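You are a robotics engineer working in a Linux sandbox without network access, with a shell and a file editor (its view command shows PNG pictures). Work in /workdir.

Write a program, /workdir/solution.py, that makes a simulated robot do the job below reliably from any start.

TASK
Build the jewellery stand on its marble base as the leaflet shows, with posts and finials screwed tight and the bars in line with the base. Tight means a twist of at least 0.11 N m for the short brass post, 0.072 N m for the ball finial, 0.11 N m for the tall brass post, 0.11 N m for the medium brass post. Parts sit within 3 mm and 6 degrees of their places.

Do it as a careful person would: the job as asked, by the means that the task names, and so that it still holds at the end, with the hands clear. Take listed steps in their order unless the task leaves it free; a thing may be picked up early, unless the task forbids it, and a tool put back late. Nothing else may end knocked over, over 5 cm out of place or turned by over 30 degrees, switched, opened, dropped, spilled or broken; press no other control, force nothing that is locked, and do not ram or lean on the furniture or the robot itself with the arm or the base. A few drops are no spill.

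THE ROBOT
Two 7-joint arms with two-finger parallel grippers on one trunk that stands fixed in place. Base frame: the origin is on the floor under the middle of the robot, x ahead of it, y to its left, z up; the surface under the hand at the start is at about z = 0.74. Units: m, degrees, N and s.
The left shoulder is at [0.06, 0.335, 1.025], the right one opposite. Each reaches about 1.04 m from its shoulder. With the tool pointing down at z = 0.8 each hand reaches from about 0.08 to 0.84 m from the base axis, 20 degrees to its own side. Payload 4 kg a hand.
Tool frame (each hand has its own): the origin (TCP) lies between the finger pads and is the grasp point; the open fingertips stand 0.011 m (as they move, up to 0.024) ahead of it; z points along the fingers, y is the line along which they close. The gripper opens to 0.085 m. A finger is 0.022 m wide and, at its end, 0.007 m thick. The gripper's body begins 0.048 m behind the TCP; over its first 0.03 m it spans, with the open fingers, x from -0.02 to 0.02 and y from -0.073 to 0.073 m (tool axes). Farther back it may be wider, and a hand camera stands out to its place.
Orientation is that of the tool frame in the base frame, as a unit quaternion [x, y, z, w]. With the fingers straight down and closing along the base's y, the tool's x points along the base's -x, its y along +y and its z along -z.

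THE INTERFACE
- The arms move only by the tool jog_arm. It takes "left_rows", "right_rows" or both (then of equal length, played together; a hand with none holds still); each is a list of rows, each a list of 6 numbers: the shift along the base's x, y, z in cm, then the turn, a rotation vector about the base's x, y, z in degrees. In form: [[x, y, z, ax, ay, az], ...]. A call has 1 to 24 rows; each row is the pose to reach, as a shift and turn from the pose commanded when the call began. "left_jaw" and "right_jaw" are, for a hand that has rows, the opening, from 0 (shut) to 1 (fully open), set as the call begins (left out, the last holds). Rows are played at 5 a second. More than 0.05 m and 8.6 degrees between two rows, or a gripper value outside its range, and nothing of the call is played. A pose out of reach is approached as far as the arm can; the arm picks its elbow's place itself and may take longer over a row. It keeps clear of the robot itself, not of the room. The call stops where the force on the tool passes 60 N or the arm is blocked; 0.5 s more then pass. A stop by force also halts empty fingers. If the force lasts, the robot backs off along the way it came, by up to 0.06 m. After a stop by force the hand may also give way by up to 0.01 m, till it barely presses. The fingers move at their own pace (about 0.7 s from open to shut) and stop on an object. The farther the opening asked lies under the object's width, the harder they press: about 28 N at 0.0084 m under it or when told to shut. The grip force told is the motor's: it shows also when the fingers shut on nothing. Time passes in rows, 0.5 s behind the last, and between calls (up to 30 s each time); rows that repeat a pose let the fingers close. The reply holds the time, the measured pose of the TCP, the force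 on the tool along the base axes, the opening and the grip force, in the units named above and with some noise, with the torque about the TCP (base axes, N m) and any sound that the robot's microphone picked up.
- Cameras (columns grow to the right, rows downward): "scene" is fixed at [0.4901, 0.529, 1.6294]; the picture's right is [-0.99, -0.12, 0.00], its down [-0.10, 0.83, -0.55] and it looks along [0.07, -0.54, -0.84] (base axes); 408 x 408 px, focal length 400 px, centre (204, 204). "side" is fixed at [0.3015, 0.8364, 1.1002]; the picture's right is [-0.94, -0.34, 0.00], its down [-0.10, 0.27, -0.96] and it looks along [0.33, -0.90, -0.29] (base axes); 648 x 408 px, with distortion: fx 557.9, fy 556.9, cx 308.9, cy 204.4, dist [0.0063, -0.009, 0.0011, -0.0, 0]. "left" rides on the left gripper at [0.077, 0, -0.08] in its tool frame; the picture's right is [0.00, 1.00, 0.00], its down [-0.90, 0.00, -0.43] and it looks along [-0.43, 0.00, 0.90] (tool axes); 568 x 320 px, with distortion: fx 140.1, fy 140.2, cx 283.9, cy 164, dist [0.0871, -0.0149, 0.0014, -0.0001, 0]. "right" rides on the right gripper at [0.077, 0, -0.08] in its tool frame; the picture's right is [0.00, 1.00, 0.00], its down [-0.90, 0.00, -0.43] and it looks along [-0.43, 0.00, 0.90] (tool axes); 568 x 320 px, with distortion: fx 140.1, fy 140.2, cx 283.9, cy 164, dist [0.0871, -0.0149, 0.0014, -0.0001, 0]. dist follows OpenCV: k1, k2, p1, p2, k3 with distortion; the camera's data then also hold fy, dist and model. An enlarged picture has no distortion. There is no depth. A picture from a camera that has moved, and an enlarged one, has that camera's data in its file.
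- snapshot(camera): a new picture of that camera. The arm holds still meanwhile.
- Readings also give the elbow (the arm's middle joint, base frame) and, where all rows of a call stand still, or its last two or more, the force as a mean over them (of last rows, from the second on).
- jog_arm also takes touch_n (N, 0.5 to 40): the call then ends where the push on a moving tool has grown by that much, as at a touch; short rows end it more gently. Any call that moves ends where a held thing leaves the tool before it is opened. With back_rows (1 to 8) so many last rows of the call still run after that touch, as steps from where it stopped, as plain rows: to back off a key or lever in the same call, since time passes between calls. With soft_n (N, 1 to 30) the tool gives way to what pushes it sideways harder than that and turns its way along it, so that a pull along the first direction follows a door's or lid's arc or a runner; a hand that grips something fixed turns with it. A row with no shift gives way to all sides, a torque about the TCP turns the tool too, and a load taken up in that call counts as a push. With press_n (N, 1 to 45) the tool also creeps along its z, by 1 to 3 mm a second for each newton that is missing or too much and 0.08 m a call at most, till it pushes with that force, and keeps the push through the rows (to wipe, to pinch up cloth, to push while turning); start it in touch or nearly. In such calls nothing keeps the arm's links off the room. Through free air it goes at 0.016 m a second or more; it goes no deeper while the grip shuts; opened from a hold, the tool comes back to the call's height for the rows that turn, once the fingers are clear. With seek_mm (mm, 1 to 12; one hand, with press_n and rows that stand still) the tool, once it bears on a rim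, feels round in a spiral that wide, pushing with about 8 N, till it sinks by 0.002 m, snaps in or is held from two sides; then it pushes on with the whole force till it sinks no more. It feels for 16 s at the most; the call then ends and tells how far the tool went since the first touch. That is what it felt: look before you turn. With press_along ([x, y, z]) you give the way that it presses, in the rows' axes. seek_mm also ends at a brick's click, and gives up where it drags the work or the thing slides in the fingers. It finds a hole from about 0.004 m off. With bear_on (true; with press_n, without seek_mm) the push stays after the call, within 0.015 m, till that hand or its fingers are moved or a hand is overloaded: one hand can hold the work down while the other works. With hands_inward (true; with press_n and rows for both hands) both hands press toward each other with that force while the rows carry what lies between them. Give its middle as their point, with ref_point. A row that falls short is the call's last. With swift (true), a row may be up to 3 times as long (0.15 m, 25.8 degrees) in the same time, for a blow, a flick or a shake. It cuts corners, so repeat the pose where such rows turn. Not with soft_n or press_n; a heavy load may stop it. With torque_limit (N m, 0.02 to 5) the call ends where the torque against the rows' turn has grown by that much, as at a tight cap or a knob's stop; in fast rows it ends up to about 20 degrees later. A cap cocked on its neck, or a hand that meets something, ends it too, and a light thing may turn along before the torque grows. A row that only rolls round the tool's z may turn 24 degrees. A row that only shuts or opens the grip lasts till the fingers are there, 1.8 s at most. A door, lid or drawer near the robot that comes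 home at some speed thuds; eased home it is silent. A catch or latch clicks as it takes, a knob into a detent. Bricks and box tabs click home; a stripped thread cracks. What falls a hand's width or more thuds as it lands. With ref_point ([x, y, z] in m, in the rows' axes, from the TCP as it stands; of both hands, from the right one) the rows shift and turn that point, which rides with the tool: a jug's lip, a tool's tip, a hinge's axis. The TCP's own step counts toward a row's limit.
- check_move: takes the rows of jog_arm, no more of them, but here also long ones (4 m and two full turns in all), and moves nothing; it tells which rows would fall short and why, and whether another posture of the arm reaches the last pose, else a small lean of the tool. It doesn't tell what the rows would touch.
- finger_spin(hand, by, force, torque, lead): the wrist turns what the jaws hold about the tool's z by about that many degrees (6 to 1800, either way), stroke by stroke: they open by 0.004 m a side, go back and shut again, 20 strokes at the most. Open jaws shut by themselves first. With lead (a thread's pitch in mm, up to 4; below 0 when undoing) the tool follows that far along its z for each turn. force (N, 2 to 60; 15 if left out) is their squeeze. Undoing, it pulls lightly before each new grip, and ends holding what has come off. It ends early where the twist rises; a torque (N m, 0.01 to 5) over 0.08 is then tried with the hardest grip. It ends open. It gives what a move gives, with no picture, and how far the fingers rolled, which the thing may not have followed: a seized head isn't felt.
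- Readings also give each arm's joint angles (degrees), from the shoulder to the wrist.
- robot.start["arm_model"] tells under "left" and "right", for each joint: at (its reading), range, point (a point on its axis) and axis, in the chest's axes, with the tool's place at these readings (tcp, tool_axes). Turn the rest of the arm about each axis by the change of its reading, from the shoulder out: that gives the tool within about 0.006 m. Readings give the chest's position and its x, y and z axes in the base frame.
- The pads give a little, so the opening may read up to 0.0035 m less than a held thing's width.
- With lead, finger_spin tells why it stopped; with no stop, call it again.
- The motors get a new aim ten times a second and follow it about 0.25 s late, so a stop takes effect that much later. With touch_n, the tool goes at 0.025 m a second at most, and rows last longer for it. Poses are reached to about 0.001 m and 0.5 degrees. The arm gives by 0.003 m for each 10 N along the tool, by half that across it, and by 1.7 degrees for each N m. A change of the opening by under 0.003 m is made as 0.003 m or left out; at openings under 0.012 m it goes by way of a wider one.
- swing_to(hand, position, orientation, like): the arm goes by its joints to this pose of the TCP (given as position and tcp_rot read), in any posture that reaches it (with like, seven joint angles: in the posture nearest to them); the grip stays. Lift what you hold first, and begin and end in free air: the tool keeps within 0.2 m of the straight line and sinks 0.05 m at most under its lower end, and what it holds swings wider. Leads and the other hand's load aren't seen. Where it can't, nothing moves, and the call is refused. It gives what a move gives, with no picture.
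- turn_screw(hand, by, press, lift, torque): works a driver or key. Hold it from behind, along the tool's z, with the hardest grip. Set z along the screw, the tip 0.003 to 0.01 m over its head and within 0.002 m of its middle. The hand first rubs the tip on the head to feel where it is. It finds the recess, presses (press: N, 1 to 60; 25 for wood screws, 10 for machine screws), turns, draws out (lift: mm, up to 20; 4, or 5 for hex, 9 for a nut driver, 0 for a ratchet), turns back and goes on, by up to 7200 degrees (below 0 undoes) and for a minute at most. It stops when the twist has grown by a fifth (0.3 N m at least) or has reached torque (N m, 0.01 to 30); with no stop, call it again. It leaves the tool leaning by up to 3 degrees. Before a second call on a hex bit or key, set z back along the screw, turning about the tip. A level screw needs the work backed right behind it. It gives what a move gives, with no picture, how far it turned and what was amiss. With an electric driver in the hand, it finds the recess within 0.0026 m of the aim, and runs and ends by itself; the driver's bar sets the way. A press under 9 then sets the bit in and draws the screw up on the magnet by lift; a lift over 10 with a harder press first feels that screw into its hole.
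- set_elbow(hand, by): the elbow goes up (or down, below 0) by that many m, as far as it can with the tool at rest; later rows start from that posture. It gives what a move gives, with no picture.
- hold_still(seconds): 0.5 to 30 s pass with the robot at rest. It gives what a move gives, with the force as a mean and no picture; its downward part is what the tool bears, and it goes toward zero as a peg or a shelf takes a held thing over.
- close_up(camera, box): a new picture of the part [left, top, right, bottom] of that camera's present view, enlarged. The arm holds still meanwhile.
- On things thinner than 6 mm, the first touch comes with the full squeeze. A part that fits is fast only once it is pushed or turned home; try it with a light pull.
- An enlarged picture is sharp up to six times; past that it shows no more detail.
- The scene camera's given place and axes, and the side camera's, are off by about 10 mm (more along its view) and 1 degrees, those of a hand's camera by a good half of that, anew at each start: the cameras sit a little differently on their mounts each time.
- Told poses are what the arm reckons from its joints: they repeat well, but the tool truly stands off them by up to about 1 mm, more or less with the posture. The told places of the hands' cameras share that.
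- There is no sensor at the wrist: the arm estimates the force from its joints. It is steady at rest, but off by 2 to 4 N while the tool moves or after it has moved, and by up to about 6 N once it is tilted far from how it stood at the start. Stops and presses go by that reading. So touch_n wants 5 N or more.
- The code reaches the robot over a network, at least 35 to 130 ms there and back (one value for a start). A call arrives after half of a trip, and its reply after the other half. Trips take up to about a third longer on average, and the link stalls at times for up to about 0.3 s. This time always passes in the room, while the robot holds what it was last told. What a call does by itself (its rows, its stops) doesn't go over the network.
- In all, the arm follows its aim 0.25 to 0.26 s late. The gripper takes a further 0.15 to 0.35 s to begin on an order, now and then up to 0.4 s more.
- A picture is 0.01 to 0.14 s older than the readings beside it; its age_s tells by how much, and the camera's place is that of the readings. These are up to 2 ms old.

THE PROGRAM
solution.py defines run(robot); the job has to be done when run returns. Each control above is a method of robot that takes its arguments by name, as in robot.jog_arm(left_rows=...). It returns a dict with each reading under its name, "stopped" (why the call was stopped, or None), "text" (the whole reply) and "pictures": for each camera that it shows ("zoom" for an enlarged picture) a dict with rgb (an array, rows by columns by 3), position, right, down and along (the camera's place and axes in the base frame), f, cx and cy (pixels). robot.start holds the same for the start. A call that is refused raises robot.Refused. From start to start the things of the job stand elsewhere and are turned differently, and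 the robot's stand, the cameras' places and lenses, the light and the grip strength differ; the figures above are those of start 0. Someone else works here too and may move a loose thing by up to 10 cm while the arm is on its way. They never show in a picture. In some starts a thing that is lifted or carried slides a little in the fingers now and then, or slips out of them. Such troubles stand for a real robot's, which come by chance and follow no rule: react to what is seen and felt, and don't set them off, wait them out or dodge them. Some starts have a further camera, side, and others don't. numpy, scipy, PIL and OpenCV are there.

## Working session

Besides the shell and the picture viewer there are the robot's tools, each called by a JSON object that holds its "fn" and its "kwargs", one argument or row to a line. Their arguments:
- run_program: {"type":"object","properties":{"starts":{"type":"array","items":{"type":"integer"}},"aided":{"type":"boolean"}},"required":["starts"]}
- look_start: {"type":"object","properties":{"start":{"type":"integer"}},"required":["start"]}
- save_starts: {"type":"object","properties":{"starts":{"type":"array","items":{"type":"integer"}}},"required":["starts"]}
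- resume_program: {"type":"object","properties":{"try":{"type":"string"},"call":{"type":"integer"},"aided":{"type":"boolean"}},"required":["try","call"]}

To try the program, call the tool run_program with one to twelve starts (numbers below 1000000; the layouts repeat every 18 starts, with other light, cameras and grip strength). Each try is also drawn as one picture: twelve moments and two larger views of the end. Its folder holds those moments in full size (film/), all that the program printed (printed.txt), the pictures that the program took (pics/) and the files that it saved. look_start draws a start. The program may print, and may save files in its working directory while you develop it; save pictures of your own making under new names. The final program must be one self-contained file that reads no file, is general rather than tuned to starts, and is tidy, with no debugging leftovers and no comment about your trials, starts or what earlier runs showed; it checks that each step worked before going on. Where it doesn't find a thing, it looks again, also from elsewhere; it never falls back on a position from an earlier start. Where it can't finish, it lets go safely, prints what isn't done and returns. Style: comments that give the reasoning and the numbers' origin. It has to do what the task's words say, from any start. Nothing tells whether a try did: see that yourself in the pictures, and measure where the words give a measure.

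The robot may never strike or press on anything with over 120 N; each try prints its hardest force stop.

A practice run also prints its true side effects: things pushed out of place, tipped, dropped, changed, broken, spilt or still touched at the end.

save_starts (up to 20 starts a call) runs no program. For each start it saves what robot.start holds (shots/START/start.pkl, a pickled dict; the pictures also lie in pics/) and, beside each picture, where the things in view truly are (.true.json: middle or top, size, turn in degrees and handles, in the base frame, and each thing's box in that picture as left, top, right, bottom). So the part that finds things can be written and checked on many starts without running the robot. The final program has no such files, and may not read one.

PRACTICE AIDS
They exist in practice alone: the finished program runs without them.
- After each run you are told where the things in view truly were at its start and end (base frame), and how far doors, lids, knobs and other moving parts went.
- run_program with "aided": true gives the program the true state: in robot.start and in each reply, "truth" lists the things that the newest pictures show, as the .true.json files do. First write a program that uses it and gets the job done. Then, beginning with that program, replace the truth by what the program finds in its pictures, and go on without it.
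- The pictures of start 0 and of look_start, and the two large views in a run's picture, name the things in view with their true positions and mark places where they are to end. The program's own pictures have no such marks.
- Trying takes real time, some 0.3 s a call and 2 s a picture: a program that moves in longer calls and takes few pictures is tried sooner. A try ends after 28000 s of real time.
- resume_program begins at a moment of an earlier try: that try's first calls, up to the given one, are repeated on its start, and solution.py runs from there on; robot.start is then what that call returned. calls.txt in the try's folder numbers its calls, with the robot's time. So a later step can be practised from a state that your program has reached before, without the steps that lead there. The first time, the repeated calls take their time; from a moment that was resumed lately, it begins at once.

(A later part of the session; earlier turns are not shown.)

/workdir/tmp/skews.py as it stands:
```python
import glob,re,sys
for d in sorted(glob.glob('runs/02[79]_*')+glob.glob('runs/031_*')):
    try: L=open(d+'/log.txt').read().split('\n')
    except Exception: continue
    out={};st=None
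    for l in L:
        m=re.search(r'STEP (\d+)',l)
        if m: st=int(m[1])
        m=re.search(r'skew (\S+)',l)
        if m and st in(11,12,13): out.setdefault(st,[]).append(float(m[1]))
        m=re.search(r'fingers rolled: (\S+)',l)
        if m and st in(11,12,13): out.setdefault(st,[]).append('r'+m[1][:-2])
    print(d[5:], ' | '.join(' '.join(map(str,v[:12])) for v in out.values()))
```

{"fn": "run_program", "kwargs": {
  "starts": [132,133,134,135,136,137,138,139,140,141,142,143]
}}

```text
start 132: the program ran to its end; ended at 1484 s after 967 calls; force stops 0; side effects: none; picture: runs/034_start132/film.png
truly, at the start (base frame, m): brass collar middle [0.521, 0.237, 0.75], turned -89.0 degrees; walnut bar middle [0.508, -0.37, 0.761], turned -90.0 degrees; brass collar middle [0.522, 0.177, 0.75], turned -89.0 degrees; walnut bar middle [0.555, -0.37, 0.761], turned -90.0 degrees; brass collar middle [0.524, 0.117, 0.75], turned -89.0 degrees; walnut bar middle [0.602, -0.37, 0.761], turned -90.0 degrees; ring cone middle [0.654, -0.43, 0.773], turned -90.0 degrees; ring cone middle [0.654, -0.31, 0.773], turned -90.0 degrees; ring cone middle [0.654, -0.37, 0.773], turned -90.0 degrees; trinket pot middle [0.725, -0.415, 0.758], turned -90.0 degrees; trinket pot lid middle [0.725, -0.325, 0.758], turned -90.0 degrees; short brass post middle [0.687, 0.18, 0.785], turned -89.0 degrees; ball finial middle [0.601, 0.238, 0.757], turned -89.0 degrees; tall brass post middle [0.689, 0.12, 0.82], turned -89.0 degrees; ball finial middle [0.602, 0.179, 0.757], turned -89.0 degrees; medium brass post middle [0.686, 0.24, 0.803], turned -89.0 degrees
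truly, at the end (base frame, m): brass collar middle [0.612, 0.017, 0.765], turned -89.0 degrees; walnut bar middle [0.613, 0.017, 0.84], turned -92.0 degrees; brass collar middle [0.612, -0.09, 0.765], turned -89.0 degrees; walnut bar middle [0.612, -0.09, 0.91], turned -90.0 degrees; brass collar middle [0.611, -0.197, 0.765], turned -93.0 degrees; walnut bar middle [0.612, -0.197, 0.875], turned -90.0 degrees; ring cone middle [0.534, 0.015, 0.788], turned 30.0 degrees; ring cone middle [0.535, -0.032, 0.788], turned -135.0 degrees; ring cone middle [0.534, -0.079, 0.788], turned -89.0 degrees; trinket pot middle [0.534, -0.17, 0.773], turned -75.0 degrees; trinket pot lid middle [0.535, -0.17, 0.793], turned -75.0 degrees; short brass post middle [0.612, 0.017, 0.81], turned -142.0 degrees; ball finial middle [0.612, 0.017, 0.856], turned -122.0 degrees; tall brass post middle [0.612, -0.09, 0.845], turned -114.0 degrees; ball finial middle [0.612, -0.09, 0.926], turned -121.0 degrees; medium brass post middle [0.612, -0.197, 0.828], turned -115.0 degrees
[182] Trouble: the collar is not where it was expected.
[1484] The stand is built.

start 133: the program ran to its end; ended at 1678 s after 1052 calls; force stops 0; side effects: none; picture: runs/034_start133/film.png
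truly, at the start (base frame, m): brass collar middle [0.532, 0.347, 0.75], turned -93.0 degrees; walnut bar middle [0.508, -0.27, 0.761], turned -90.0 degrees; brass collar middle [0.529, 0.287, 0.75], turned -93.0 degrees; walnut bar middle [0.555, -0.27, 0.761], turned -90.0 degrees; brass collar middle [0.526, 0.227, 0.75], turned -93.0 degrees; walnut bar middle [0.602, -0.27, 0.761], turned -90.0 degrees; ring cone middle [0.652, -0.312, 0.773], turned -2.0 degrees; ring cone middle [0.749, -0.091, 0.75], turned -109.0 degrees; ring cone middle [0.654, -0.27, 0.773], turned -90.0 degrees; trinket pot middle [0.732, -0.297, 0.758], turned 169.0 degrees; trinket pot lid middle [0.725, -0.225, 0.758], turned -90.0 degrees; short brass post middle [0.694, 0.278, 0.785], turned -93.0 degrees; ball finial middle [0.612, 0.342, 0.757], turned -93.0 degrees; tall brass post middle [0.691, 0.218, 0.82], turned -93.0 degrees; ball finial middle [0.609, 0.282, 0.757], turned -93.0 degrees; medium brass post middle [0.697, 0.338, 0.803], turned -93.0 degrees
truly, at the end (base frame, m): brass collar middle [0.613, 0.118, 0.765], turned -94.0 degrees; walnut bar middle [0.612, 0.118, 0.84], turned -89.0 degrees; brass collar middle [0.614, 0.011, 0.765], turned -93.0 degrees; walnut bar middle [0.612, 0.011, 0.91], turned -90.0 degrees; brass collar middle [0.613, -0.097, 0.765], turned -92.0 degrees; walnut bar middle [0.613, -0.096, 0.875], turned 90.0 degrees; ring cone middle [0.535, 0.115, 0.788], turned 88.0 degrees; ring cone middle [0.534, 0.068, 0.788], turned 32.0 degrees; ring cone middle [0.535, 0.022, 0.788], turned 0.0 degrees; trinket pot middle [0.535, -0.069, 0.773], turned -41.0 degrees; trinket pot lid middle [0.535, -0.069, 0.793], turned -90.0 degrees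; short brass post middle [0.612, 0.117, 0.81], turned -135.0 degrees; ball finial middle [0.612, 0.117, 0.856], turned -122.0 degrees; tall brass post middle [0.613, 0.01, 0.845], turned -120.0 degrees; ball finial middle [0.613, 0.01, 0.926], turned -127.0 degrees; medium brass post middle [0.613, -0.097, 0.828], turned -119.0 degrees
[159] Trouble: the collar is not where it was expected.
[1678] The stand is built.

start 134: the program ran to its end; ended at 1438 s after 932 calls; force stops 0; side effects: none; picture: runs/034_start134/film.png
truly, at the start (base frame, m): brass collar middle [0.523, 0.336, 0.75], turned -94.0 degrees; walnut bar middle [0.508, -0.27, 0.761], turned -90.0 degrees; brass collar middle [0.518, 0.276, 0.75], turned -94.0 degrees; walnut bar middle [0.555, -0.27, 0.761], turned -90.0 degrees; brass collar middle [0.513, 0.216, 0.75], turned -94.0 degrees; walnut bar middle [0.602, -0.27, 0.761], turned -90.0 degrees; ring cone middle [0.654, -0.33, 0.773], turned -90.0 degrees; ring cone middle [0.654, -0.21, 0.773], turned -90.0 degrees; ring cone middle [0.654, -0.27, 0.773], turned -90.0 degrees; trinket pot middle [0.725, -0.315, 0.758], turned -90.0 degrees; trinket pot lid middle [0.725, -0.225, 0.758], turned -90.0 degrees; short brass post middle [0.682, 0.263, 0.785], turned -94.0 degrees; ball finial middle [0.602, 0.33, 0.757], turned -94.0 degrees; tall brass post middle [0.678, 0.203, 0.82], turned -94.0 degrees; ball finial middle [0.598, 0.27, 0.757], turned -94.0 degrees; medium brass post middle [0.687, 0.323, 0.803], turned -94.0 degrees
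truly, at the end (base frame, m): brass collar middle [0.61, 0.117, 0.765], turned -90.0 degrees; walnut bar middle [0.611, 0.117, 0.84], turned -91.0 degrees; brass collar middle [0.611, 0.009, 0.765], turned -124.0 degrees; walnut bar middle [0.611, 0.01, 0.91], turned -91.0 degrees; brass collar middle [0.611, -0.097, 0.765], turned -90.0 degrees; walnut bar middle [0.612, -0.096, 0.875], turned -90.0 degrees; ring cone middle [0.533, 0.114, 0.788], turned -166.0 degrees; ring cone middle [0.533, 0.067, 0.788], turned -120.0 degrees; ring cone middle [0.533, 0.021, 0.788], turned 0.0 degrees; trinket pot middle [0.533, -0.07, 0.773], turned -75.0 degrees; trinket pot lid middle [0.533, -0.07, 0.793], turned -90.0 degrees; short brass post middle [0.611, 0.117, 0.81], turned -116.0 degrees; ball finial middle [0.611, 0.117, 0.856], turned -123.0 degrees; tall brass post middle [0.611, 0.01, 0.845], turned -121.0 degrees; ball finial middle [0.611, 0.01, 0.926], turned -126.0 degrees; medium brass post middle [0.611, -0.097, 0.828], turned -117.0 degrees
[1438] The stand is built.

start 135: the program ran to its end; ended at 1467 s after 957 calls; force stops 0; side effects: none; picture: runs/034_start135/film.png
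truly, at the start (base frame, m): brass collar middle [0.579, 0.4, 0.75], turned -96.0 degrees; walnut bar middle [0.558, -0.22, 0.761], turned -90.0 degrees; brass collar middle [0.573, 0.341, 0.75], turned -96.0 degrees; walnut bar middle [0.605, -0.22, 0.761], turned -90.0 degrees; brass collar middle [0.567, 0.281, 0.75], turned -96.0 degrees; walnut bar middle [0.652, -0.22, 0.761], turned -90.0 degrees; ring cone middle [0.705, -0.265, 0.773], turned -93.0 degrees; ring cone middle [0.704, -0.16, 0.773], turned -90.0 degrees; ring cone middle [0.704, -0.22, 0.773], turned -90.0 degrees; trinket pot middle [0.777, -0.253, 0.758], turned 138.0 degrees; trinket pot lid middle [0.775, -0.175, 0.758], turned -90.0 degrees; short brass post middle [0.737, 0.323, 0.785], turned -96.0 degrees; ball finial middle [0.659, 0.392, 0.757], turned -96.0 degrees; tall brass post middle [0.731, 0.264, 0.82], turned -96.0 degrees; ball finial middle [0.653, 0.332, 0.757], turned -96.0 degrees; medium brass post middle [0.744, 0.383, 0.803], turned -96.0 degrees
truly, at the end (base frame, m): brass collar middle [0.661, 0.166, 0.765], turned -94.0 degrees; walnut bar middle [0.662, 0.168, 0.84], turned -90.0 degrees; brass collar middle [0.662, 0.06, 0.765], turned -110.0 degrees; walnut bar middle [0.662, 0.06, 0.91], turned -93.0 degrees; brass collar middle [0.662, -0.047, 0.765], turned -89.0 degrees; walnut bar middle [0.662, -0.046, 0.875], turned 88.0 degrees; ring cone middle [0.584, 0.165, 0.788], turned -124.0 degrees; ring cone middle [0.583, 0.118, 0.788], turned -120.0 degrees; ring cone middle [0.584, 0.072, 0.788], turned -89.0 degrees; trinket pot middle [0.584, -0.019, 0.773], turned 138.0 degrees; trinket pot lid middle [0.584, -0.019, 0.793], turned -90.0 degrees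; short brass post middle [0.662, 0.167, 0.81], turned -115.0 degrees; ball finial middle [0.662, 0.167, 0.856], turned -127.0 degrees; tall brass post middle [0.662, 0.06, 0.845], turned -116.0 degrees; ball finial middle [0.662, 0.06, 0.926], turned -129.0 degrees; medium brass post middle [0.662, -0.047, 0.828], turned -121.0 degrees
[1467] The stand is built.

start 136: the program ran to its end; ended at 1579 s after 982 calls; force stops 0; side effects: none; picture: runs/034_start136/film.png
truly, at the start (base frame, m): brass collar middle [0.591, 0.254, 0.75], turned -99.0 degrees; walnut bar middle [0.558, -0.37, 0.761], turned -90.0 degrees; brass collar middle [0.581, 0.195, 0.75], turned -99.0 degrees; walnut bar middle [0.605, -0.37, 0.761], turned -90.0 degrees; brass collar middle [0.572, 0.135, 0.75], turned -99.0 degrees; walnut bar middle [0.652, -0.37, 0.761], turned -90.0 degrees; ring cone middle [0.704, -0.43, 0.773], turned -90.0 degrees; ring cone middle [0.704, -0.31, 0.773], turned -90.0 degrees; ring cone middle [0.704, -0.37, 0.773], turned -90.0 degrees; trinket pot middle [0.775, -0.391, 0.758], turned 176.0 degrees; trinket pot lid middle [0.766, -0.298, 0.758], turned 12.0 degrees; short brass post middle [0.744, 0.168, 0.785], turned -99.0 degrees; ball finial middle [0.67, 0.241, 0.757], turned -99.0 degrees; tall brass post middle [0.735, 0.109, 0.82], turned -99.0 degrees; ball finial middle [0.66, 0.182, 0.757], turned -99.0 degrees; medium brass post middle [0.754, 0.227, 0.803], turned -99.0 degrees
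truly, at the end (base frame, m): brass collar middle [0.663, 0.016, 0.765], turned -100.0 degrees; walnut bar middle [0.662, 0.016, 0.84], turned -90.0 degrees; brass collar middle [0.662, -0.092, 0.765], turned -100.0 degrees; walnut bar middle [0.66, -0.091, 0.91], turned -90.0 degrees; brass collar middle [0.661, -0.198, 0.765], turned -100.0 degrees; walnut bar middle [0.661, -0.198, 0.875], turned -90.0 degrees; ring cone middle [0.584, 0.015, 0.788], turned -45.0 degrees; ring cone middle [0.583, -0.032, 0.788], turned -135.0 degrees; ring cone middle [0.583, -0.079, 0.788], turned -75.0 degrees; trinket pot middle [0.583, -0.17, 0.773], turned 176.0 degrees; trinket pot lid middle [0.584, -0.17, 0.793], turned 72.0 degrees; short brass post middle [0.662, 0.016, 0.81], turned -125.0 degrees; ball finial middle [0.662, 0.016, 0.856], turned -134.0 degrees; tall brass post middle [0.661, -0.091, 0.845], turned -122.0 degrees; ball finial middle [0.661, -0.091, 0.926], turned -141.0 degrees; medium brass post middle [0.66, -0.198, 0.828], turned -119.0 degrees
[1579] The stand is built.

start 137: the program ran to its end; ended at 1541 s after 995 calls; force stops 0; side effects: none; picture: runs/034_start137/film.png
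truly, at the start (base frame, m): brass collar middle [0.544, 0.458, 0.75], turned -94.0 degrees; walnut bar middle [0.508, -0.17, 0.761], turned -90.0 degrees; brass collar middle [0.54, 0.399, 0.75], turned -94.0 degrees; walnut bar middle [0.555, -0.17, 0.761], turned -90.0 degrees; brass collar middle [0.536, 0.339, 0.75], turned -94.0 degrees; walnut bar middle [0.602, -0.17, 0.761], turned -90.0 degrees; ring cone middle [0.654, -0.23, 0.773], turned -90.0 degrees; ring cone middle [0.654, -0.11, 0.773], turned -90.0 degrees; ring cone middle [0.669, -0.18, 0.773], turned -146.0 degrees; trinket pot middle [0.733, -0.223, 0.758], turned -118.0 degrees; trinket pot lid middle [0.725, -0.125, 0.758], turned -90.0 degrees; short brass post middle [0.704, 0.387, 0.785], turned -94.0 degrees; ball finial middle [0.624, 0.453, 0.757], turned -94.0 degrees; tall brass post middle [0.7, 0.328, 0.82], turned -94.0 degrees; ball finial middle [0.62, 0.393, 0.757], turned -94.0 degrees; medium brass post middle [0.709, 0.447, 0.803], turned -94.0 degrees
truly, at the end (base frame, m): brass collar middle [0.613, 0.217, 0.765], turned -90.0 degrees; walnut bar middle [0.612, 0.218, 0.84], turned -89.0 degrees; brass collar middle [0.613, 0.111, 0.765], turned -109.0 degrees; walnut bar middle [0.612, 0.111, 0.91], turned -89.0 degrees; brass collar middle [0.613, 0.003, 0.765], turned -91.0 degrees; walnut bar middle [0.612, 0.003, 0.875], turned -90.0 degrees; ring cone middle [0.534, 0.216, 0.788], turned -123.0 degrees; ring cone middle [0.534, 0.169, 0.788], turned -121.0 degrees; ring cone middle [0.534, 0.12, 0.788], turned -86.0 degrees; trinket pot middle [0.535, 0.031, 0.773], turned -118.0 degrees; trinket pot lid middle [0.535, 0.031, 0.793], turned -60.0 degrees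; short brass post middle [0.612, 0.217, 0.81], turned -111.0 degrees; ball finial middle [0.612, 0.217, 0.856], turned -124.0 degrees; tall brass post middle [0.612, 0.11, 0.845], turned -115.0 degrees; ball finial middle [0.612, 0.11, 0.926], turned -122.0 degrees; medium brass post middle [0.612, 0.003, 0.828], turned -127.0 degrees
[1540] The stand is built.

start 138: the program ran to its end; ended at 1508 s after 991 calls; force stops 0; side effects: none; picture: runs/034_start138/film.png
truly, at the start (base frame, m): brass collar middle [0.576, 0.393, 0.75], turned -87.0 degrees; walnut bar middle [0.558, -0.22, 0.761], turned -90.0 degrees; brass collar middle [0.579, 0.333, 0.75], turned -87.0 degrees; walnut bar middle [0.605, -0.22, 0.761], turned -90.0 degrees; brass collar middle [0.582, 0.273, 0.75], turned -87.0 degrees; walnut bar middle [0.652, -0.22, 0.761], turned -90.0 degrees; ring cone middle [0.715, -0.27, 0.773], turned 8.0 degrees; ring cone middle [0.704, -0.16, 0.773], turned -90.0 degrees; ring cone middle [0.704, -0.22, 0.773], turned -90.0 degrees; trinket pot middle [0.784, -0.266, 0.758], turned -36.0 degrees; trinket pot lid middle [0.775, -0.175, 0.758], turned -90.0 degrees; short brass post middle [0.744, 0.341, 0.785], turned -87.0 degrees; ball finial middle [0.656, 0.397, 0.757], turned -87.0 degrees; tall brass post middle [0.746, 0.281, 0.82], turned -87.0 degrees; ball finial middle [0.659, 0.337, 0.757], turned -87.0 degrees; medium brass post middle [0.741, 0.401, 0.803], turned -87.0 degrees
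truly, at the end (base frame, m): brass collar middle [0.661, 0.167, 0.765], turned -91.0 degrees; walnut bar middle [0.661, 0.167, 0.84], turned -91.0 degrees; brass collar middle [0.662, 0.061, 0.765], turned -88.0 degrees; walnut bar middle [0.662, 0.06, 0.91], turned -92.0 degrees; brass collar middle [0.662, -0.047, 0.765], turned -90.0 degrees; walnut bar middle [0.663, -0.047, 0.875], turned -91.0 degrees; ring cone middle [0.584, 0.165, 0.788], turned 53.0 degrees; ring cone middle [0.584, 0.118, 0.788], turned -123.0 degrees; ring cone middle [0.584, 0.072, 0.788], turned -89.0 degrees; trinket pot middle [0.584, -0.019, 0.773], turned -35.0 degrees; trinket pot lid middle [0.584, -0.019, 0.793], turned -90.0 degrees; short brass post middle [0.662, 0.168, 0.81], turned -107.0 degrees; ball finial middle [0.662, 0.168, 0.856], turned -117.0 degrees; tall brass post middle [0.662, 0.061, 0.845], turned -113.0 degrees; ball finial middle [0.662, 0.061, 0.926], turned -123.0 degrees; medium brass post middle [0.662, -0.046, 0.828], turned -113.0 degrees
[174] Trouble: the collar slipped out of the fingers.
[1508] The stand is built.

start 139: the program ran to its end; ended at 1695 s after 1055 calls; force stops 0; side effects: none; picture: runs/034_start139/film.png
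truly, at the start (base frame, m): brass collar middle [0.586, 0.352, 0.75], turned -92.0 degrees; walnut bar middle [0.558, -0.27, 0.761], turned -90.0 degrees; brass collar middle [0.584, 0.292, 0.75], turned -92.0 degrees; walnut bar middle [0.605, -0.27, 0.761], turned -90.0 degrees; brass collar middle [0.582, 0.232, 0.75], turned -92.0 degrees; walnut bar middle [0.652, -0.27, 0.761], turned -90.0 degrees; ring cone middle [0.704, -0.33, 0.773], turned -90.0 degrees; ring cone middle [0.704, -0.21, 0.773], turned -90.0 degrees; ring cone middle [0.704, -0.27, 0.773], turned -90.0 degrees; trinket pot middle [0.787, -0.289, 0.758], turned 93.0 degrees; trinket pot lid middle [0.762, -0.217, 0.758], turned 101.0 degrees; short brass post middle [0.749, 0.287, 0.785], turned -92.0 degrees; ball finial middle [0.666, 0.35, 0.757], turned -92.0 degrees; tall brass post middle [0.747, 0.227, 0.82], turned -92.0 degrees; ball finial middle [0.664, 0.29, 0.757], turned -92.0 degrees; medium brass post middle [0.751, 0.347, 0.803], turned -92.0 degrees
truly, at the end (base frame, m): brass collar middle [0.662, 0.118, 0.765], turned -91.0 degrees; walnut bar middle [0.663, 0.118, 0.84], turned -91.0 degrees; brass collar middle [0.663, 0.011, 0.765], turned -121.0 degrees; walnut bar middle [0.663, 0.01, 0.91], turned -89.0 degrees; brass collar middle [0.662, -0.096, 0.765], turned 168.0 degrees; walnut bar middle [0.662, -0.096, 0.875], turned -88.0 degrees; ring cone middle [0.584, 0.115, 0.788], turned -45.0 degrees; ring cone middle [0.584, 0.069, 0.788], turned -120.0 degrees; ring cone middle [0.584, 0.022, 0.788], turned -90.0 degrees; trinket pot middle [0.585, -0.07, 0.773], turned 93.0 degrees; trinket pot lid middle [0.585, -0.071, 0.793], turned 115.0 degrees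; short brass post middle [0.662, 0.118, 0.81], turned -110.0 degrees; ball finial middle [0.662, 0.118, 0.856], turned -123.0 degrees; tall brass post middle [0.662, 0.011, 0.845], turned -116.0 degrees; ball finial middle [0.662, 0.011, 0.926], turned -125.0 degrees; medium brass post middle [0.662, -0.096, 0.828], turned -109.0 degrees
[188] Trouble: the collar slipped out of the fingers.
[1695] The stand is built.

start 140: the program ran to its end; ended at 1636 s after 1031 calls; force stops 0; side effects: none; picture: runs/034_start140/film.png
truly, at the start (base frame, m): brass collar middle [0.531, 0.356, 0.75], turned -95.0 degrees; walnut bar middle [0.508, -0.27, 0.761], turned -90.0 degrees; brass collar middle [0.525, 0.296, 0.75], turned -95.0 degrees; walnut bar middle [0.555, -0.27, 0.761], turned -90.0 degrees; brass collar middle [0.52, 0.236, 0.75], turned -95.0 degrees; walnut bar middle [0.602, -0.27, 0.761], turned -90.0 degrees; ring cone middle [0.654, -0.33, 0.773], turned -90.0 degrees; ring cone middle [0.654, -0.21, 0.773], turned -90.0 degrees; ring cone middle [0.654, -0.27, 0.773], turned -90.0 degrees; trinket pot middle [0.725, -0.315, 0.758], turned -90.0 degrees; trinket pot lid middle [0.725, -0.225, 0.758], turned -90.0 degrees; short brass post middle [0.69, 0.281, 0.785], turned -95.0 degrees; ball finial middle [0.61, 0.349, 0.757], turned -95.0 degrees; tall brass post middle [0.685, 0.222, 0.82], turned -95.0 degrees; ball finial middle [0.605, 0.289, 0.757], turned -95.0 degrees; medium brass post middle [0.695, 0.341, 0.803], turned -95.0 degrees
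truly, at the end (base frame, m): brass collar middle [0.612, 0.117, 0.765], turned -94.0 degrees; walnut bar middle [0.611, 0.118, 0.84], turned -90.0 degrees; brass collar middle [0.611, 0.01, 0.765], turned -125.0 degrees; walnut bar middle [0.611, 0.011, 0.91], turned -89.0 degrees; brass collar middle [0.611, -0.098, 0.765], turned -91.0 degrees; walnut bar middle [0.611, -0.096, 0.875], turned -90.0 degrees; ring cone middle [0.533, 0.115, 0.788], turned -165.0 degrees; ring cone middle [0.533, 0.068, 0.788], turned -135.0 degrees; ring cone middle [0.534, 0.022, 0.788], turned 0.0 degrees; trinket pot middle [0.533, -0.069, 0.773], turned -62.0 degrees; trinket pot lid middle [0.533, -0.068, 0.793], turned -87.0 degrees; short brass post middle [0.612, 0.117, 0.81], turned -117.0 degrees; ball finial middle [0.612, 0.117, 0.856], turned -125.0 degrees; tall brass post middle [0.612, 0.01, 0.845], turned -121.0 degrees; ball finial middle [0.612, 0.01, 0.926], turned -129.0 degrees; medium brass post middle [0.611, -0.097, 0.828], turned -125.0 degrees
[226] Trouble: the short post slipped out of the fingers.
[1636] The stand is built.

start 141: the program ran to its end; ended at 1980 s after 1162 calls; force stops 0; side effects: none; picture: runs/034_start141/film.png
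truly, at the start (base frame, m): brass collar middle [0.587, 0.244, 0.75], turned -89.0 degrees; walnut bar middle [0.558, -0.37, 0.761], turned -90.0 degrees; brass collar middle [0.588, 0.184, 0.75], turned -89.0 degrees; walnut bar middle [0.605, -0.37, 0.761], turned -90.0 degrees; brass collar middle [0.59, 0.124, 0.75], turned -89.0 degrees; walnut bar middle [0.648, -0.427, 0.761], turned -82.0 degrees; ring cone middle [0.704, -0.43, 0.773], turned -90.0 degrees; ring cone middle [0.704, -0.31, 0.773], turned -90.0 degrees; ring cone middle [0.704, -0.37, 0.773], turned -90.0 degrees; trinket pot middle [0.775, -0.415, 0.758], turned -90.0 degrees; trinket pot lid middle [0.768, -0.353, 0.758], turned 177.0 degrees; short brass post middle [0.753, 0.188, 0.785], turned -89.0 degrees; ball finial middle [0.667, 0.246, 0.757], turned -89.0 degrees; tall brass post middle [0.755, 0.129, 0.82], turned -89.0 degrees; ball finial middle [0.668, 0.186, 0.757], turned -89.0 degrees; medium brass post middle [0.752, 0.248, 0.803], turned -89.0 degrees
truly, at the end (base frame, m): brass collar middle [0.662, 0.017, 0.765], turned -89.0 degrees; walnut bar middle [0.662, 0.018, 0.84], turned -91.0 degrees; brass collar middle [0.663, -0.09, 0.765], turned -88.0 degrees; walnut bar middle [0.662, -0.09, 0.91], turned -89.0 degrees; brass collar middle [0.663, -0.197, 0.765], turned -89.0 degrees; walnut bar middle [0.663, -0.197, 0.875], turned -90.0 degrees; ring cone middle [0.584, 0.016, 0.788], turned -165.0 degrees; ring cone middle [0.584, -0.032, 0.788], turned -120.0 degrees; ring cone middle [0.585, -0.079, 0.788], turned -90.0 degrees; trinket pot middle [0.584, -0.169, 0.773], turned -91.0 degrees; trinket pot lid middle [0.585, -0.169, 0.793], turned 176.0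 degrees; short brass post middle [0.662, 0.017, 0.81], turned -122.0 degrees; ball finial middle [0.662, 0.017, 0.856], turned -132.0 degrees; tall brass post middle [0.662, -0.09, 0.845], turned -102.0 degrees; ball finial middle [0.662, -0.09, 0.926], turned -126.0 degrees; medium brass post middle [0.662, -0.197, 0.828], turned -115.0 degrees
[689] Trouble: the finial slipped out of the fingers.
[1620] Trouble: the bar on the tall post does not stay in line.
[1980] The stand is built.

start 142: the program ran to its end; ended at 2011 s after 1302 calls; force stops 0; side effects: none; picture: runs/034_start142/film.png
truly, at the start (base frame, m): brass collar middle [0.57, 0.4, 0.75], turned -90.0 degrees; walnut bar middle [0.558, -0.22, 0.761], turned -90.0 degrees; brass collar middle [0.57, 0.34, 0.75], turned -90.0 degrees; walnut bar middle [0.605, -0.22, 0.761], turned -90.0 degrees; brass collar middle [0.57, 0.28, 0.75], turned -90.0 degrees; walnut bar middle [0.652, -0.22, 0.761], turned -90.0 degrees; ring cone middle [0.704, -0.28, 0.773], turned -90.0 degrees; ring cone middle [0.704, -0.16, 0.773], turned -90.0 degrees; ring cone middle [0.703, -0.237, 0.773], turned -115.0 degrees; trinket pot middle [0.775, -0.265, 0.758], turned -90.0 degrees; trinket pot lid middle [0.775, -0.175, 0.758], turned -90.0 degrees; short brass post middle [0.735, 0.34, 0.785], turned -90.0 degrees; ball finial middle [0.65, 0.4, 0.757], turned -90.0 degrees; tall brass post middle [0.735, 0.28, 0.82], turned -90.0 degrees; ball finial middle [0.65, 0.34, 0.757], turned -90.0 degrees; medium brass post middle [0.735, 0.4, 0.803], turned -90.0 degrees
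truly, at the end (base frame, m): brass collar middle [0.662, 0.168, 0.765], turned -90.0 degrees; walnut bar middle [0.663, 0.167, 0.84], turned -88.0 degrees; brass collar middle [0.662, -0.048, 0.765], turned 126.0 degrees; walnut bar middle [0.663, 0.06, 0.91], turned -91.0 degrees; brass collar middle [0.662, 0.059, 0.765], turned -128.0 degrees; walnut bar middle [0.662, -0.047, 0.875], turned -91.0 degrees; ring cone middle [0.584, 0.166, 0.788], turned -120.0 degrees; ring cone middle [0.585, 0.119, 0.788], turned -120.0 degrees; ring cone middle [0.584, 0.072, 0.788], turned -115.0 degrees; trinket pot middle [0.584, -0.021, 0.773], turned -90.0 degrees; trinket pot lid middle [0.585, -0.021, 0.793], turned 145.0 degrees; short brass post middle [0.662, 0.167, 0.81], turned -117.0 degrees; ball finial middle [0.662, 0.167, 0.856], turned -124.0 degrees; tall brass post middle [0.662, 0.06, 0.845], turned -115.0 degrees; ball finial middle [0.662, 0.06, 0.926], turned -128.0 degrees; medium brass post middle [0.662, -0.047, 0.828], turned -123.0 degrees
[155] Trouble: the collar slipped out of the fingers.
[216] Trouble: the fingers did not meet the collar.
[309] Trouble: not to be seen: collar.
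[452] Trouble: the collar is not where it was expected.
[516] Trouble: the collar slipped out of the fingers.
[1907] Trouble: the lid slipped out of the fingers.
[2011] The stand is built.

start 143: the program ran to its end; ended at 1727 s after 1158 calls; force stops 0; side effects: none; picture: runs/034_start143/film.png
truly, at the start (base frame, m): brass collar middle [0.526, 0.396, 0.75], turned -87.0 degrees; walnut bar middle [0.508, -0.22, 0.761], turned -90.0 degrees; brass collar middle [0.529, 0.336, 0.75], turned -87.0 degrees; walnut bar middle [0.555, -0.22, 0.761], turned -90.0 degrees; brass collar middle [0.531, 0.276, 0.75], turned -87.0 degrees; walnut bar middle [0.602, -0.22, 0.761], turned -90.0 degrees; ring cone middle [0.669, -0.281, 0.773], turned -128.0 degrees; ring cone middle [0.654, -0.16, 0.773], turned -90.0 degrees; ring cone middle [0.654, -0.22, 0.773], turned -90.0 degrees; trinket pot middle [0.725, -0.265, 0.758], turned -90.0 degrees; trinket pot lid middle [0.716, -0.195, 0.758], turned -173.0 degrees; short brass post middle [0.694, 0.344, 0.785], turned -87.0 degrees; ball finial middle [0.606, 0.4, 0.757], turned -87.0 degrees; tall brass post middle [0.696, 0.284, 0.82], turned -87.0 degrees; ball finial middle [0.609, 0.34, 0.757], turned -87.0 degrees; medium brass post middle [0.691, 0.404, 0.803], turned -87.0 degrees
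truly, at the end (base frame, m): brass collar middle [0.613, 0.167, 0.765], turned -88.0 degrees; walnut bar middle [0.613, 0.167, 0.84], turned -92.0 degrees; brass collar middle [0.612, 0.059, 0.765], turned -88.0 degrees; walnut bar middle [0.612, 0.061, 0.91], turned -91.0 degrees; brass collar middle [0.613, -0.047, 0.765], turned -89.0 degrees; walnut bar middle [0.612, -0.047, 0.875], turned -89.0 degrees; ring cone middle [0.535, 0.165, 0.788], turned -143.0 degrees; ring cone middle [0.535, 0.118, 0.788], turned -120.0 degrees; ring cone middle [0.535, 0.071, 0.788], turned -30.0 degrees; trinket pot middle [0.535, -0.019, 0.773], turned -75.0 degrees; trinket pot lid middle [0.535, -0.019, 0.793], turned -173.0 degrees; short brass post middle [0.613, 0.167, 0.81], turned -117.0 degrees; ball finial middle [0.613, 0.167, 0.856], turned -129.0 degrees; tall brass post middle [0.613, 0.06, 0.845], turned -119.0 degrees; ball finial middle [0.613, 0.06, 0.926], turned -127.0 degrees; medium brass post middle [0.613, -0.047, 0.828], turned -111.0 degrees
[810] Trouble: the finial slipped out of the fingers.
[881] Trouble: the finial slipped out of the fingers.
[1726] The stand is built.
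```

```bash
cd /workdir && sed -i "s#for d in sorted(.*#for d in sorted(glob.glob('runs/'+sys.argv[1]+'_*')):#" tmp/skews.py && python tmp/skews.py 034; grep -h "sound" runs/034_*/log.txt | cut -c1-160 | sort | uniq -c | sort -rn | head -30; grep -c "INSERTED False" runs/034_*/log.txt
```

```text
034_start132 r2 -2.8 | r1 -0.3 | r0 -6.3 r1 -0.0
034_start133 r1 -6.3 r1 0.0 | r0 -9.9 r0 -0.0 | r1 -3.9 r0 -0.1
034_start134 r2 -1.5 | r1 -0.2 | r0 -1.2
034_start135 r2 5.3 r1 0.1 | r1 -1.7 | r1 -2.9
034_start136 r0 -3.8 r0 -0.4 | r0 3.6 r1 0.4 | r2 0.0
034_start137 r2 5.2 r1 6.2 r2 2.9 | r0 -6.4 r2 -0.3 | r0 0.8
034_start138 r1 5.3 r2 -1.0 | r1 -1.3 | r0 -2.7
034_start139 r0 -1.9 | r0 2.8 | r0 1.1
034_start140 r0 -7.7 r0 -0.4 | r0 -5.1 r0 -0.3 | r0 0.9
034_start141 r0 -4.0 r0 -1.1 | r0 0.0 | r1 7.2 r2 4.9 r2 5.6 r2 3.3 r1 4.7 r2 4.9
034_start142 r1 1.6 | r0 -6.2 r0 -0.6 | r0 -4.1 r0 -0.9
034_start143 r0 -2.7 | r0 0.7 | r0 -4.0 r0 -0.9
runs/034_start132/log.txt:0
runs/034_start133/log.txt:0
runs/034_start134/log.txt:0
runs/034_start135/log.txt:0
runs/034_start136/log.txt:0
runs/034_start137/log.txt:0
runs/034_start138/log.txt:0
runs/034_start139/log.txt:0
runs/034_start140/log.txt:0
runs/034_start141/log.txt:0
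runs/034_start142/log.txt:0
runs/034_start143/log.txt:2
```

```bash
cd /workdir && sed -n 1,90p runs/034_start142/log.txt | cut -c1-230
```

```text
[   1    1.1] STEP 1 finding the parts and standing them up
[  60   83.5]   e_marble brass z26 [0.95 0.92 0.78 0.95 0.93 0.9  0.8  0.68 0.95 0.98 0.86 0.92 0.95 0.95] [215 214 211 235 179 205 277 250 110 130 209 208 158 158] moved [2.9 0.3 0. ] 
[  60   83.5] SURVEY [0.6229 0.0605] 0.1 [('tray', [0.65, 0.34], 0), ('tray', [0.67, -0.22], 0), ('leaflet', [0.811, 0.118], 0)]
[  60   83.5]    
[  61  110.1] STEP 2 the left collar
[  66  116.1]   at collar z28 [0.98 0.94] [200 200] moved [ 0.3  0.5 -0.1] 
[  70  120.9]   at_load collar z29 [0.98] [132] moved [-0.   0.5 -0.7] 
[  71  122.0] FETCHED collar left tilt 0 > 0 shift 0 roll 0 bite 14.0 yaw 270 w 0.0305
[  77  127.3]   at stud z31 [1. 1.] [78 80] moved [ 0.4  0.6 -0.3] 
[  79  128.3]   at_load collar z32 [1.] [121] moved [ 0.   0.6 -1.1] 
[  81  131.0] INSERTED True [ 0.6 -0.1 -1.4]
[  92  140.5]   at collar z34 [0.96 0.96] [200 200] moved [ 0.2  0.4 -0.2] 
[  93  141.7] STEP 3 the middle collar
[ 100  148.2]   at collar z36 [0.96 0.95] [200 200] moved [-0.4  0.4 -0.4] 
[ 104  151.8]   at_load collar z37 [0.93] [142] moved [-0.3  0.  -1.1] 
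[ 105  153.0] FETCHED collar left tilt 0 > 0 shift 0 roll 0 bite 14.0 yaw 225 w 0.0316
[ 107  155.2]     stopped in row 5 (left hand): the held thing left the tool ([0.6192, 0.1767, 0.8179], [-0.4, -1.5, -0.4])
[ 107  155.2] PRINT Trouble: the collar slipped out of the fingers.
[ 134  178.6]   e_marble brass z49 [0.89 0.82 0.88 0.73 0.72 0.91 0.   0.73 0.79 0.82 0.72 0.  ] [ 65 153 137 143 162  68   0  95 150 156  93   0] moved [-0.5  0.3  0. ] 
[ 134  178.6] SURVEY [0.6229 0.0605] 0.1 [('tray', [0.65, 0.342], 0), ('tray', [0.67, -0.22], 0), ('leaflet', [0.812, 0.118], 0)]
[ 134  178.6]    collar [0.597 0.254 0.75 ] 
[ 140  206.8]   at collar z51 [0.86 0.98] [200 200] moved [ 0.7 -0.8  4.5] 
[ 145  212.4]   at collar z53 [0.98 0.99] [200 200] moved [-0.4 -0.4 -0.8] 
[ 148  216.5] PRINT Trouble: the fingers did not meet the collar.
[ 175  243.5]   e_marble brass z65 [0.86 0.83 0.95 0.73 0.78 0.88 0.   0.65 0.68 0.78 0.81 0.  ] [ 65 153 136 144 162  68   0  94 148 158  90   0] moved [-0.5  0.4  0. ] 
[ 214  309.0]   e_marble brass z83 [0.85 0.83 0.94 0.76 0.65 0.91 0.   0.68 0.72 0.8  0.82 0.   0.   0.8  0.94 0.81 0.76 0.   0.   1.   0.78 0.   0.72 0.74 0.57 0.44 0.   0.   0.   0.75] [ 65 153 136 144 162  68   0  95 148 158  9
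[ 214  309.0] PRINT Trouble: not to be seen: collar.
[ 241  368.5]   e_marble brass z95 [0.88 0.8  0.95 0.8  0.84 0.87 0.   0.77 0.76 0.75 0.82 0.  ] [ 65 152 135 143 162  69   0  93 148 158  93   0] moved [-0.8  0.2  0. ] 
[ 241  368.5] SURVEY [0.6229 0.0605] 0.1 [('tray', [0.65, 0.342], 0), ('tray', [0.67, -0.22], 0), ('leaflet', [0.811, 0.117], 0)]
[ 241  368.5]    collar LYING [0.568 0.282 0.759] 
[ 247  398.7]   at collar LYING -124 pitch 55.5 z97 [0.96 1.  ] [69 34] moved [ 1.5 -1.5 -7.3] 
[ 252  404.6]   at collar LYING -128 pitch 56.2 z99 [0.   0.97] [ 0 36] moved [-0.7  0.3  0.3] 
[ 254  407.5]     stopped in row 1 (left hand): TOUCH ([0.5625, 0.2727, 0.786], [0.2, 0.9, 1.5])
[ 255  408.5]     stopped in row 1 (left hand): TOUCH ([0.5615, 0.2725, 0.7854], [0.1, 0.7, -0.6])
[ 259  412.1]   at_load collar z100 [1.] [26] moved [ 0.1  0.5 -1.7] 
[ 260  413.3] FETCHED collar left tilt 26 > -9 shift 0 roll 0 bite 10.8 yaw 232 w 0.0305
[ 262  417.6]     stopped in row 1 (left hand): TOUCH ([0.4658, 0.1609, 0.7766], [-0.6, 1.7, 0.5])
[ 263  418.6]     stopped in row 1 (left hand): TOUCH ([0.4659, 0.1608, 0.7763], [-0.6, 2.2, -0.5])
[ 265  420.5] SET DOWN collar [0.463 0.161 0.74 ] upright
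[ 270  424.2]   at collar z102 [0.96 0.94] [200 200] moved [-1.5 -1.  -0.2] 
[ 275  428.6]   at_load collar z103 [0.97] [142] moved [-0.3 -0.1 -1.1] 
[ 276  429.6] FETCHED collar left tilt 0 > 0 shift 0 roll 0 bite 14.0 yaw 240 w 0.0316
[ 281  433.5]   at stud z105 [1. 1.] [87 80] moved [ 0.4 -0.1 -0.7] 
[ 283  434.6]   at_load collar z106 [1.] [130] moved [ 0.1  0.1 -0.7] 
[ 285  437.4]     stopped in row 1 (left hand): TOUCH ([0.6626, 0.0602, 0.7856], [0.4, 1.2, 0.2])
[ 285  437.4] INSERTED True [ 0.2 -0.2 -0.1]
[ 295  444.8]   at collar z108 [0.95 0.97] [200 200] moved [-0.3 -0.   0.1] 
[ 296  446.0] STEP 4 the right collar
[ 303  451.8]   at collar z110 [0. 0.] [200 200] moved [0. 0. 0.] 
[ 303  451.8] PRINT Trouble: the collar is not where it was expected.
[ 330  480.0]   e_marble brass z122 [0.89 0.84 0.94 0.72 0.73 0.9  0.   0.77 0.84 0.83 0.82 0.  ] [ 65 176 154 169 186  68   0 109 174 182 104   0] moved [-0.6  0.2  0. ] 
[ 330  480.0] SURVEY [0.6229 0.0605] 0.1 [('tray', [0.65, 0.342], 0), ('tray', [0.668, -0.22], 1), ('leaflet', [0.812, 0.118], 0)]
[ 330  480.0]    collar [0.617 0.276 0.75 ] 
[ 336  508.8]   at collar z124 [0.93 0.97] [127 111] moved [ 0.2 -1.1  0.4] 
[ 341  512.9]   at_load collar z125 [1.] [68] moved [-0.3 -0.   1. ] 
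[ 342  514.0] FETCHED collar left tilt -24 > -24 shift 0 roll 0 bite 14.0 yaw 225 w 0.0316
[ 344  515.7]     stopped in row 1 (left hand): the held thing left the tool ([0.6209, 0.2575, 0.8202], [-0.5, 1.7, -0.8])
[ 344  515.7] PRINT Trouble: the collar slipped out of the fingers.
[ 371  543.1]   e_marble brass z137 [0.91 0.88 0.94 0.71 0.71 0.74 0.   0.86 0.7  0.84 0.74 0.  ] [ 65 177 163 170 186  68   0 108 174 182 104   0] moved [-0.6  0.4  0. ] 
[ 371  543.1] SURVEY [0.6229 0.0605] 0.1 [('tray', [0.65, 0.342], 0), ('tray', [0.67, -0.22], 1), ('leaflet', [0.812, 0.118], 0)]
[ 371  543.1]    collar [0.616 0.276 0.75 ] 
[ 379  574.6]   at collar z139 [0.74 0.99] [200 200] moved [0.6 0.4 2.1] 
[ 390  589.1]   at collar z141 [0.99 0.97] [181 159] moved [-0.9 -0.7 -3.7] 
[ 395  595.2]   at collar z143 [0.91 0.97] [164 133] moved [ 0.1 -0.3  0.4] 
[ 399  599.0]   at_load collar z144 [1.] [77] moved [-0.1  0.2  0.8] 
[ 400  600.1] FETCHED collar left tilt -18 > -18 shift 0 roll 0 bite 14.0 yaw 225 w 0.0313
[ 406  606.6]   at stud z146 [1. 1.] [101  97] moved [ 0.3 -0.   0.2] 
[ 408  607.6]   at_load collar z147 [0.96] [128] moved [0.3 0.4 0.7] 
[ 410  610.3] INSERTED True [ 0.7 -0.7  0. ]
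[ 421  621.7]   at collar z149 [0.98 0.99] [200 200] moved [ 0.3 -0.2  0.6] 
[ 422  622.8] STEP 5 the short post, tight
[ 430  634.1]   at short post z151 [0.95 0.95] [235 219] moved [ 0.7 -1.4 -0.2] 
[ 435  639.9]   at_load short post z152 [0.95] [153] moved [ 0.8  0.1 -0.7] 
[ 436  640.9] FETCHED short post left tilt -6 > -6 shift 0 roll 0 bite 14.6 yaw 300 w 0.0157
[ 443  648.0]   at collar z154 [0.98 0.94] [200 200] moved [ 0.   0.2 -0.3] 
[ 445  649.0]   at_load short post z155 [0.96] [127] moved [ 0.8 -0.1 -0.8] 
[ 447  651.4]     stopped in row 1 (left hand): TOUCH ([0.6618, 0.1688, 0.8314], [1.8, -0.4, 0.7])
[ 449  653.9]   holds True
[ 449  653.9] INSERTED True [ 0.1 -1.5 -0.2]
[ 456  660.5]   at short post z157 [1.   0.99] [164 140] moved [-0.2 -1.2 -0.5] 
[ 456  660.5]   stroke left (np.int64(310), np.int64(20))
[ 461  664.3]   at short post z159 [0.99 0.98] [157 125] moved [ 0.2 -0.2 -1.3] 
[ 484  728.4]     fingers rolled: 0.0 | strokes: 2 | stopped: the twist at the wrist rose to the torque asked for
[ 485  729.1]   tight True
[ 487  731.7] STEP 6 the medium post, tight
[ 492  738.8]   at medium post z161 [0.74 0.96] [219 205] moved [-0.5 -1.5 -0.6] 
[ 497  745.0]   at_load medium post z162 [0.99] [161] moved [ 0.4 -0.4 -0.5] 
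[ 498  746.4] FETCHED medium post left tilt 6 > 6 shift 0 roll 0 bite 14.6 yaw 195 w 0.0157
[ 505  755.5]   at collar z164 [0.95 0.92] [164 163] moved [-0.1  0.1  0.2] 
[ 507  756.5]   at_load medium post z165 [1.] [115] moved [-0.2  0.2 -0.8] 
```

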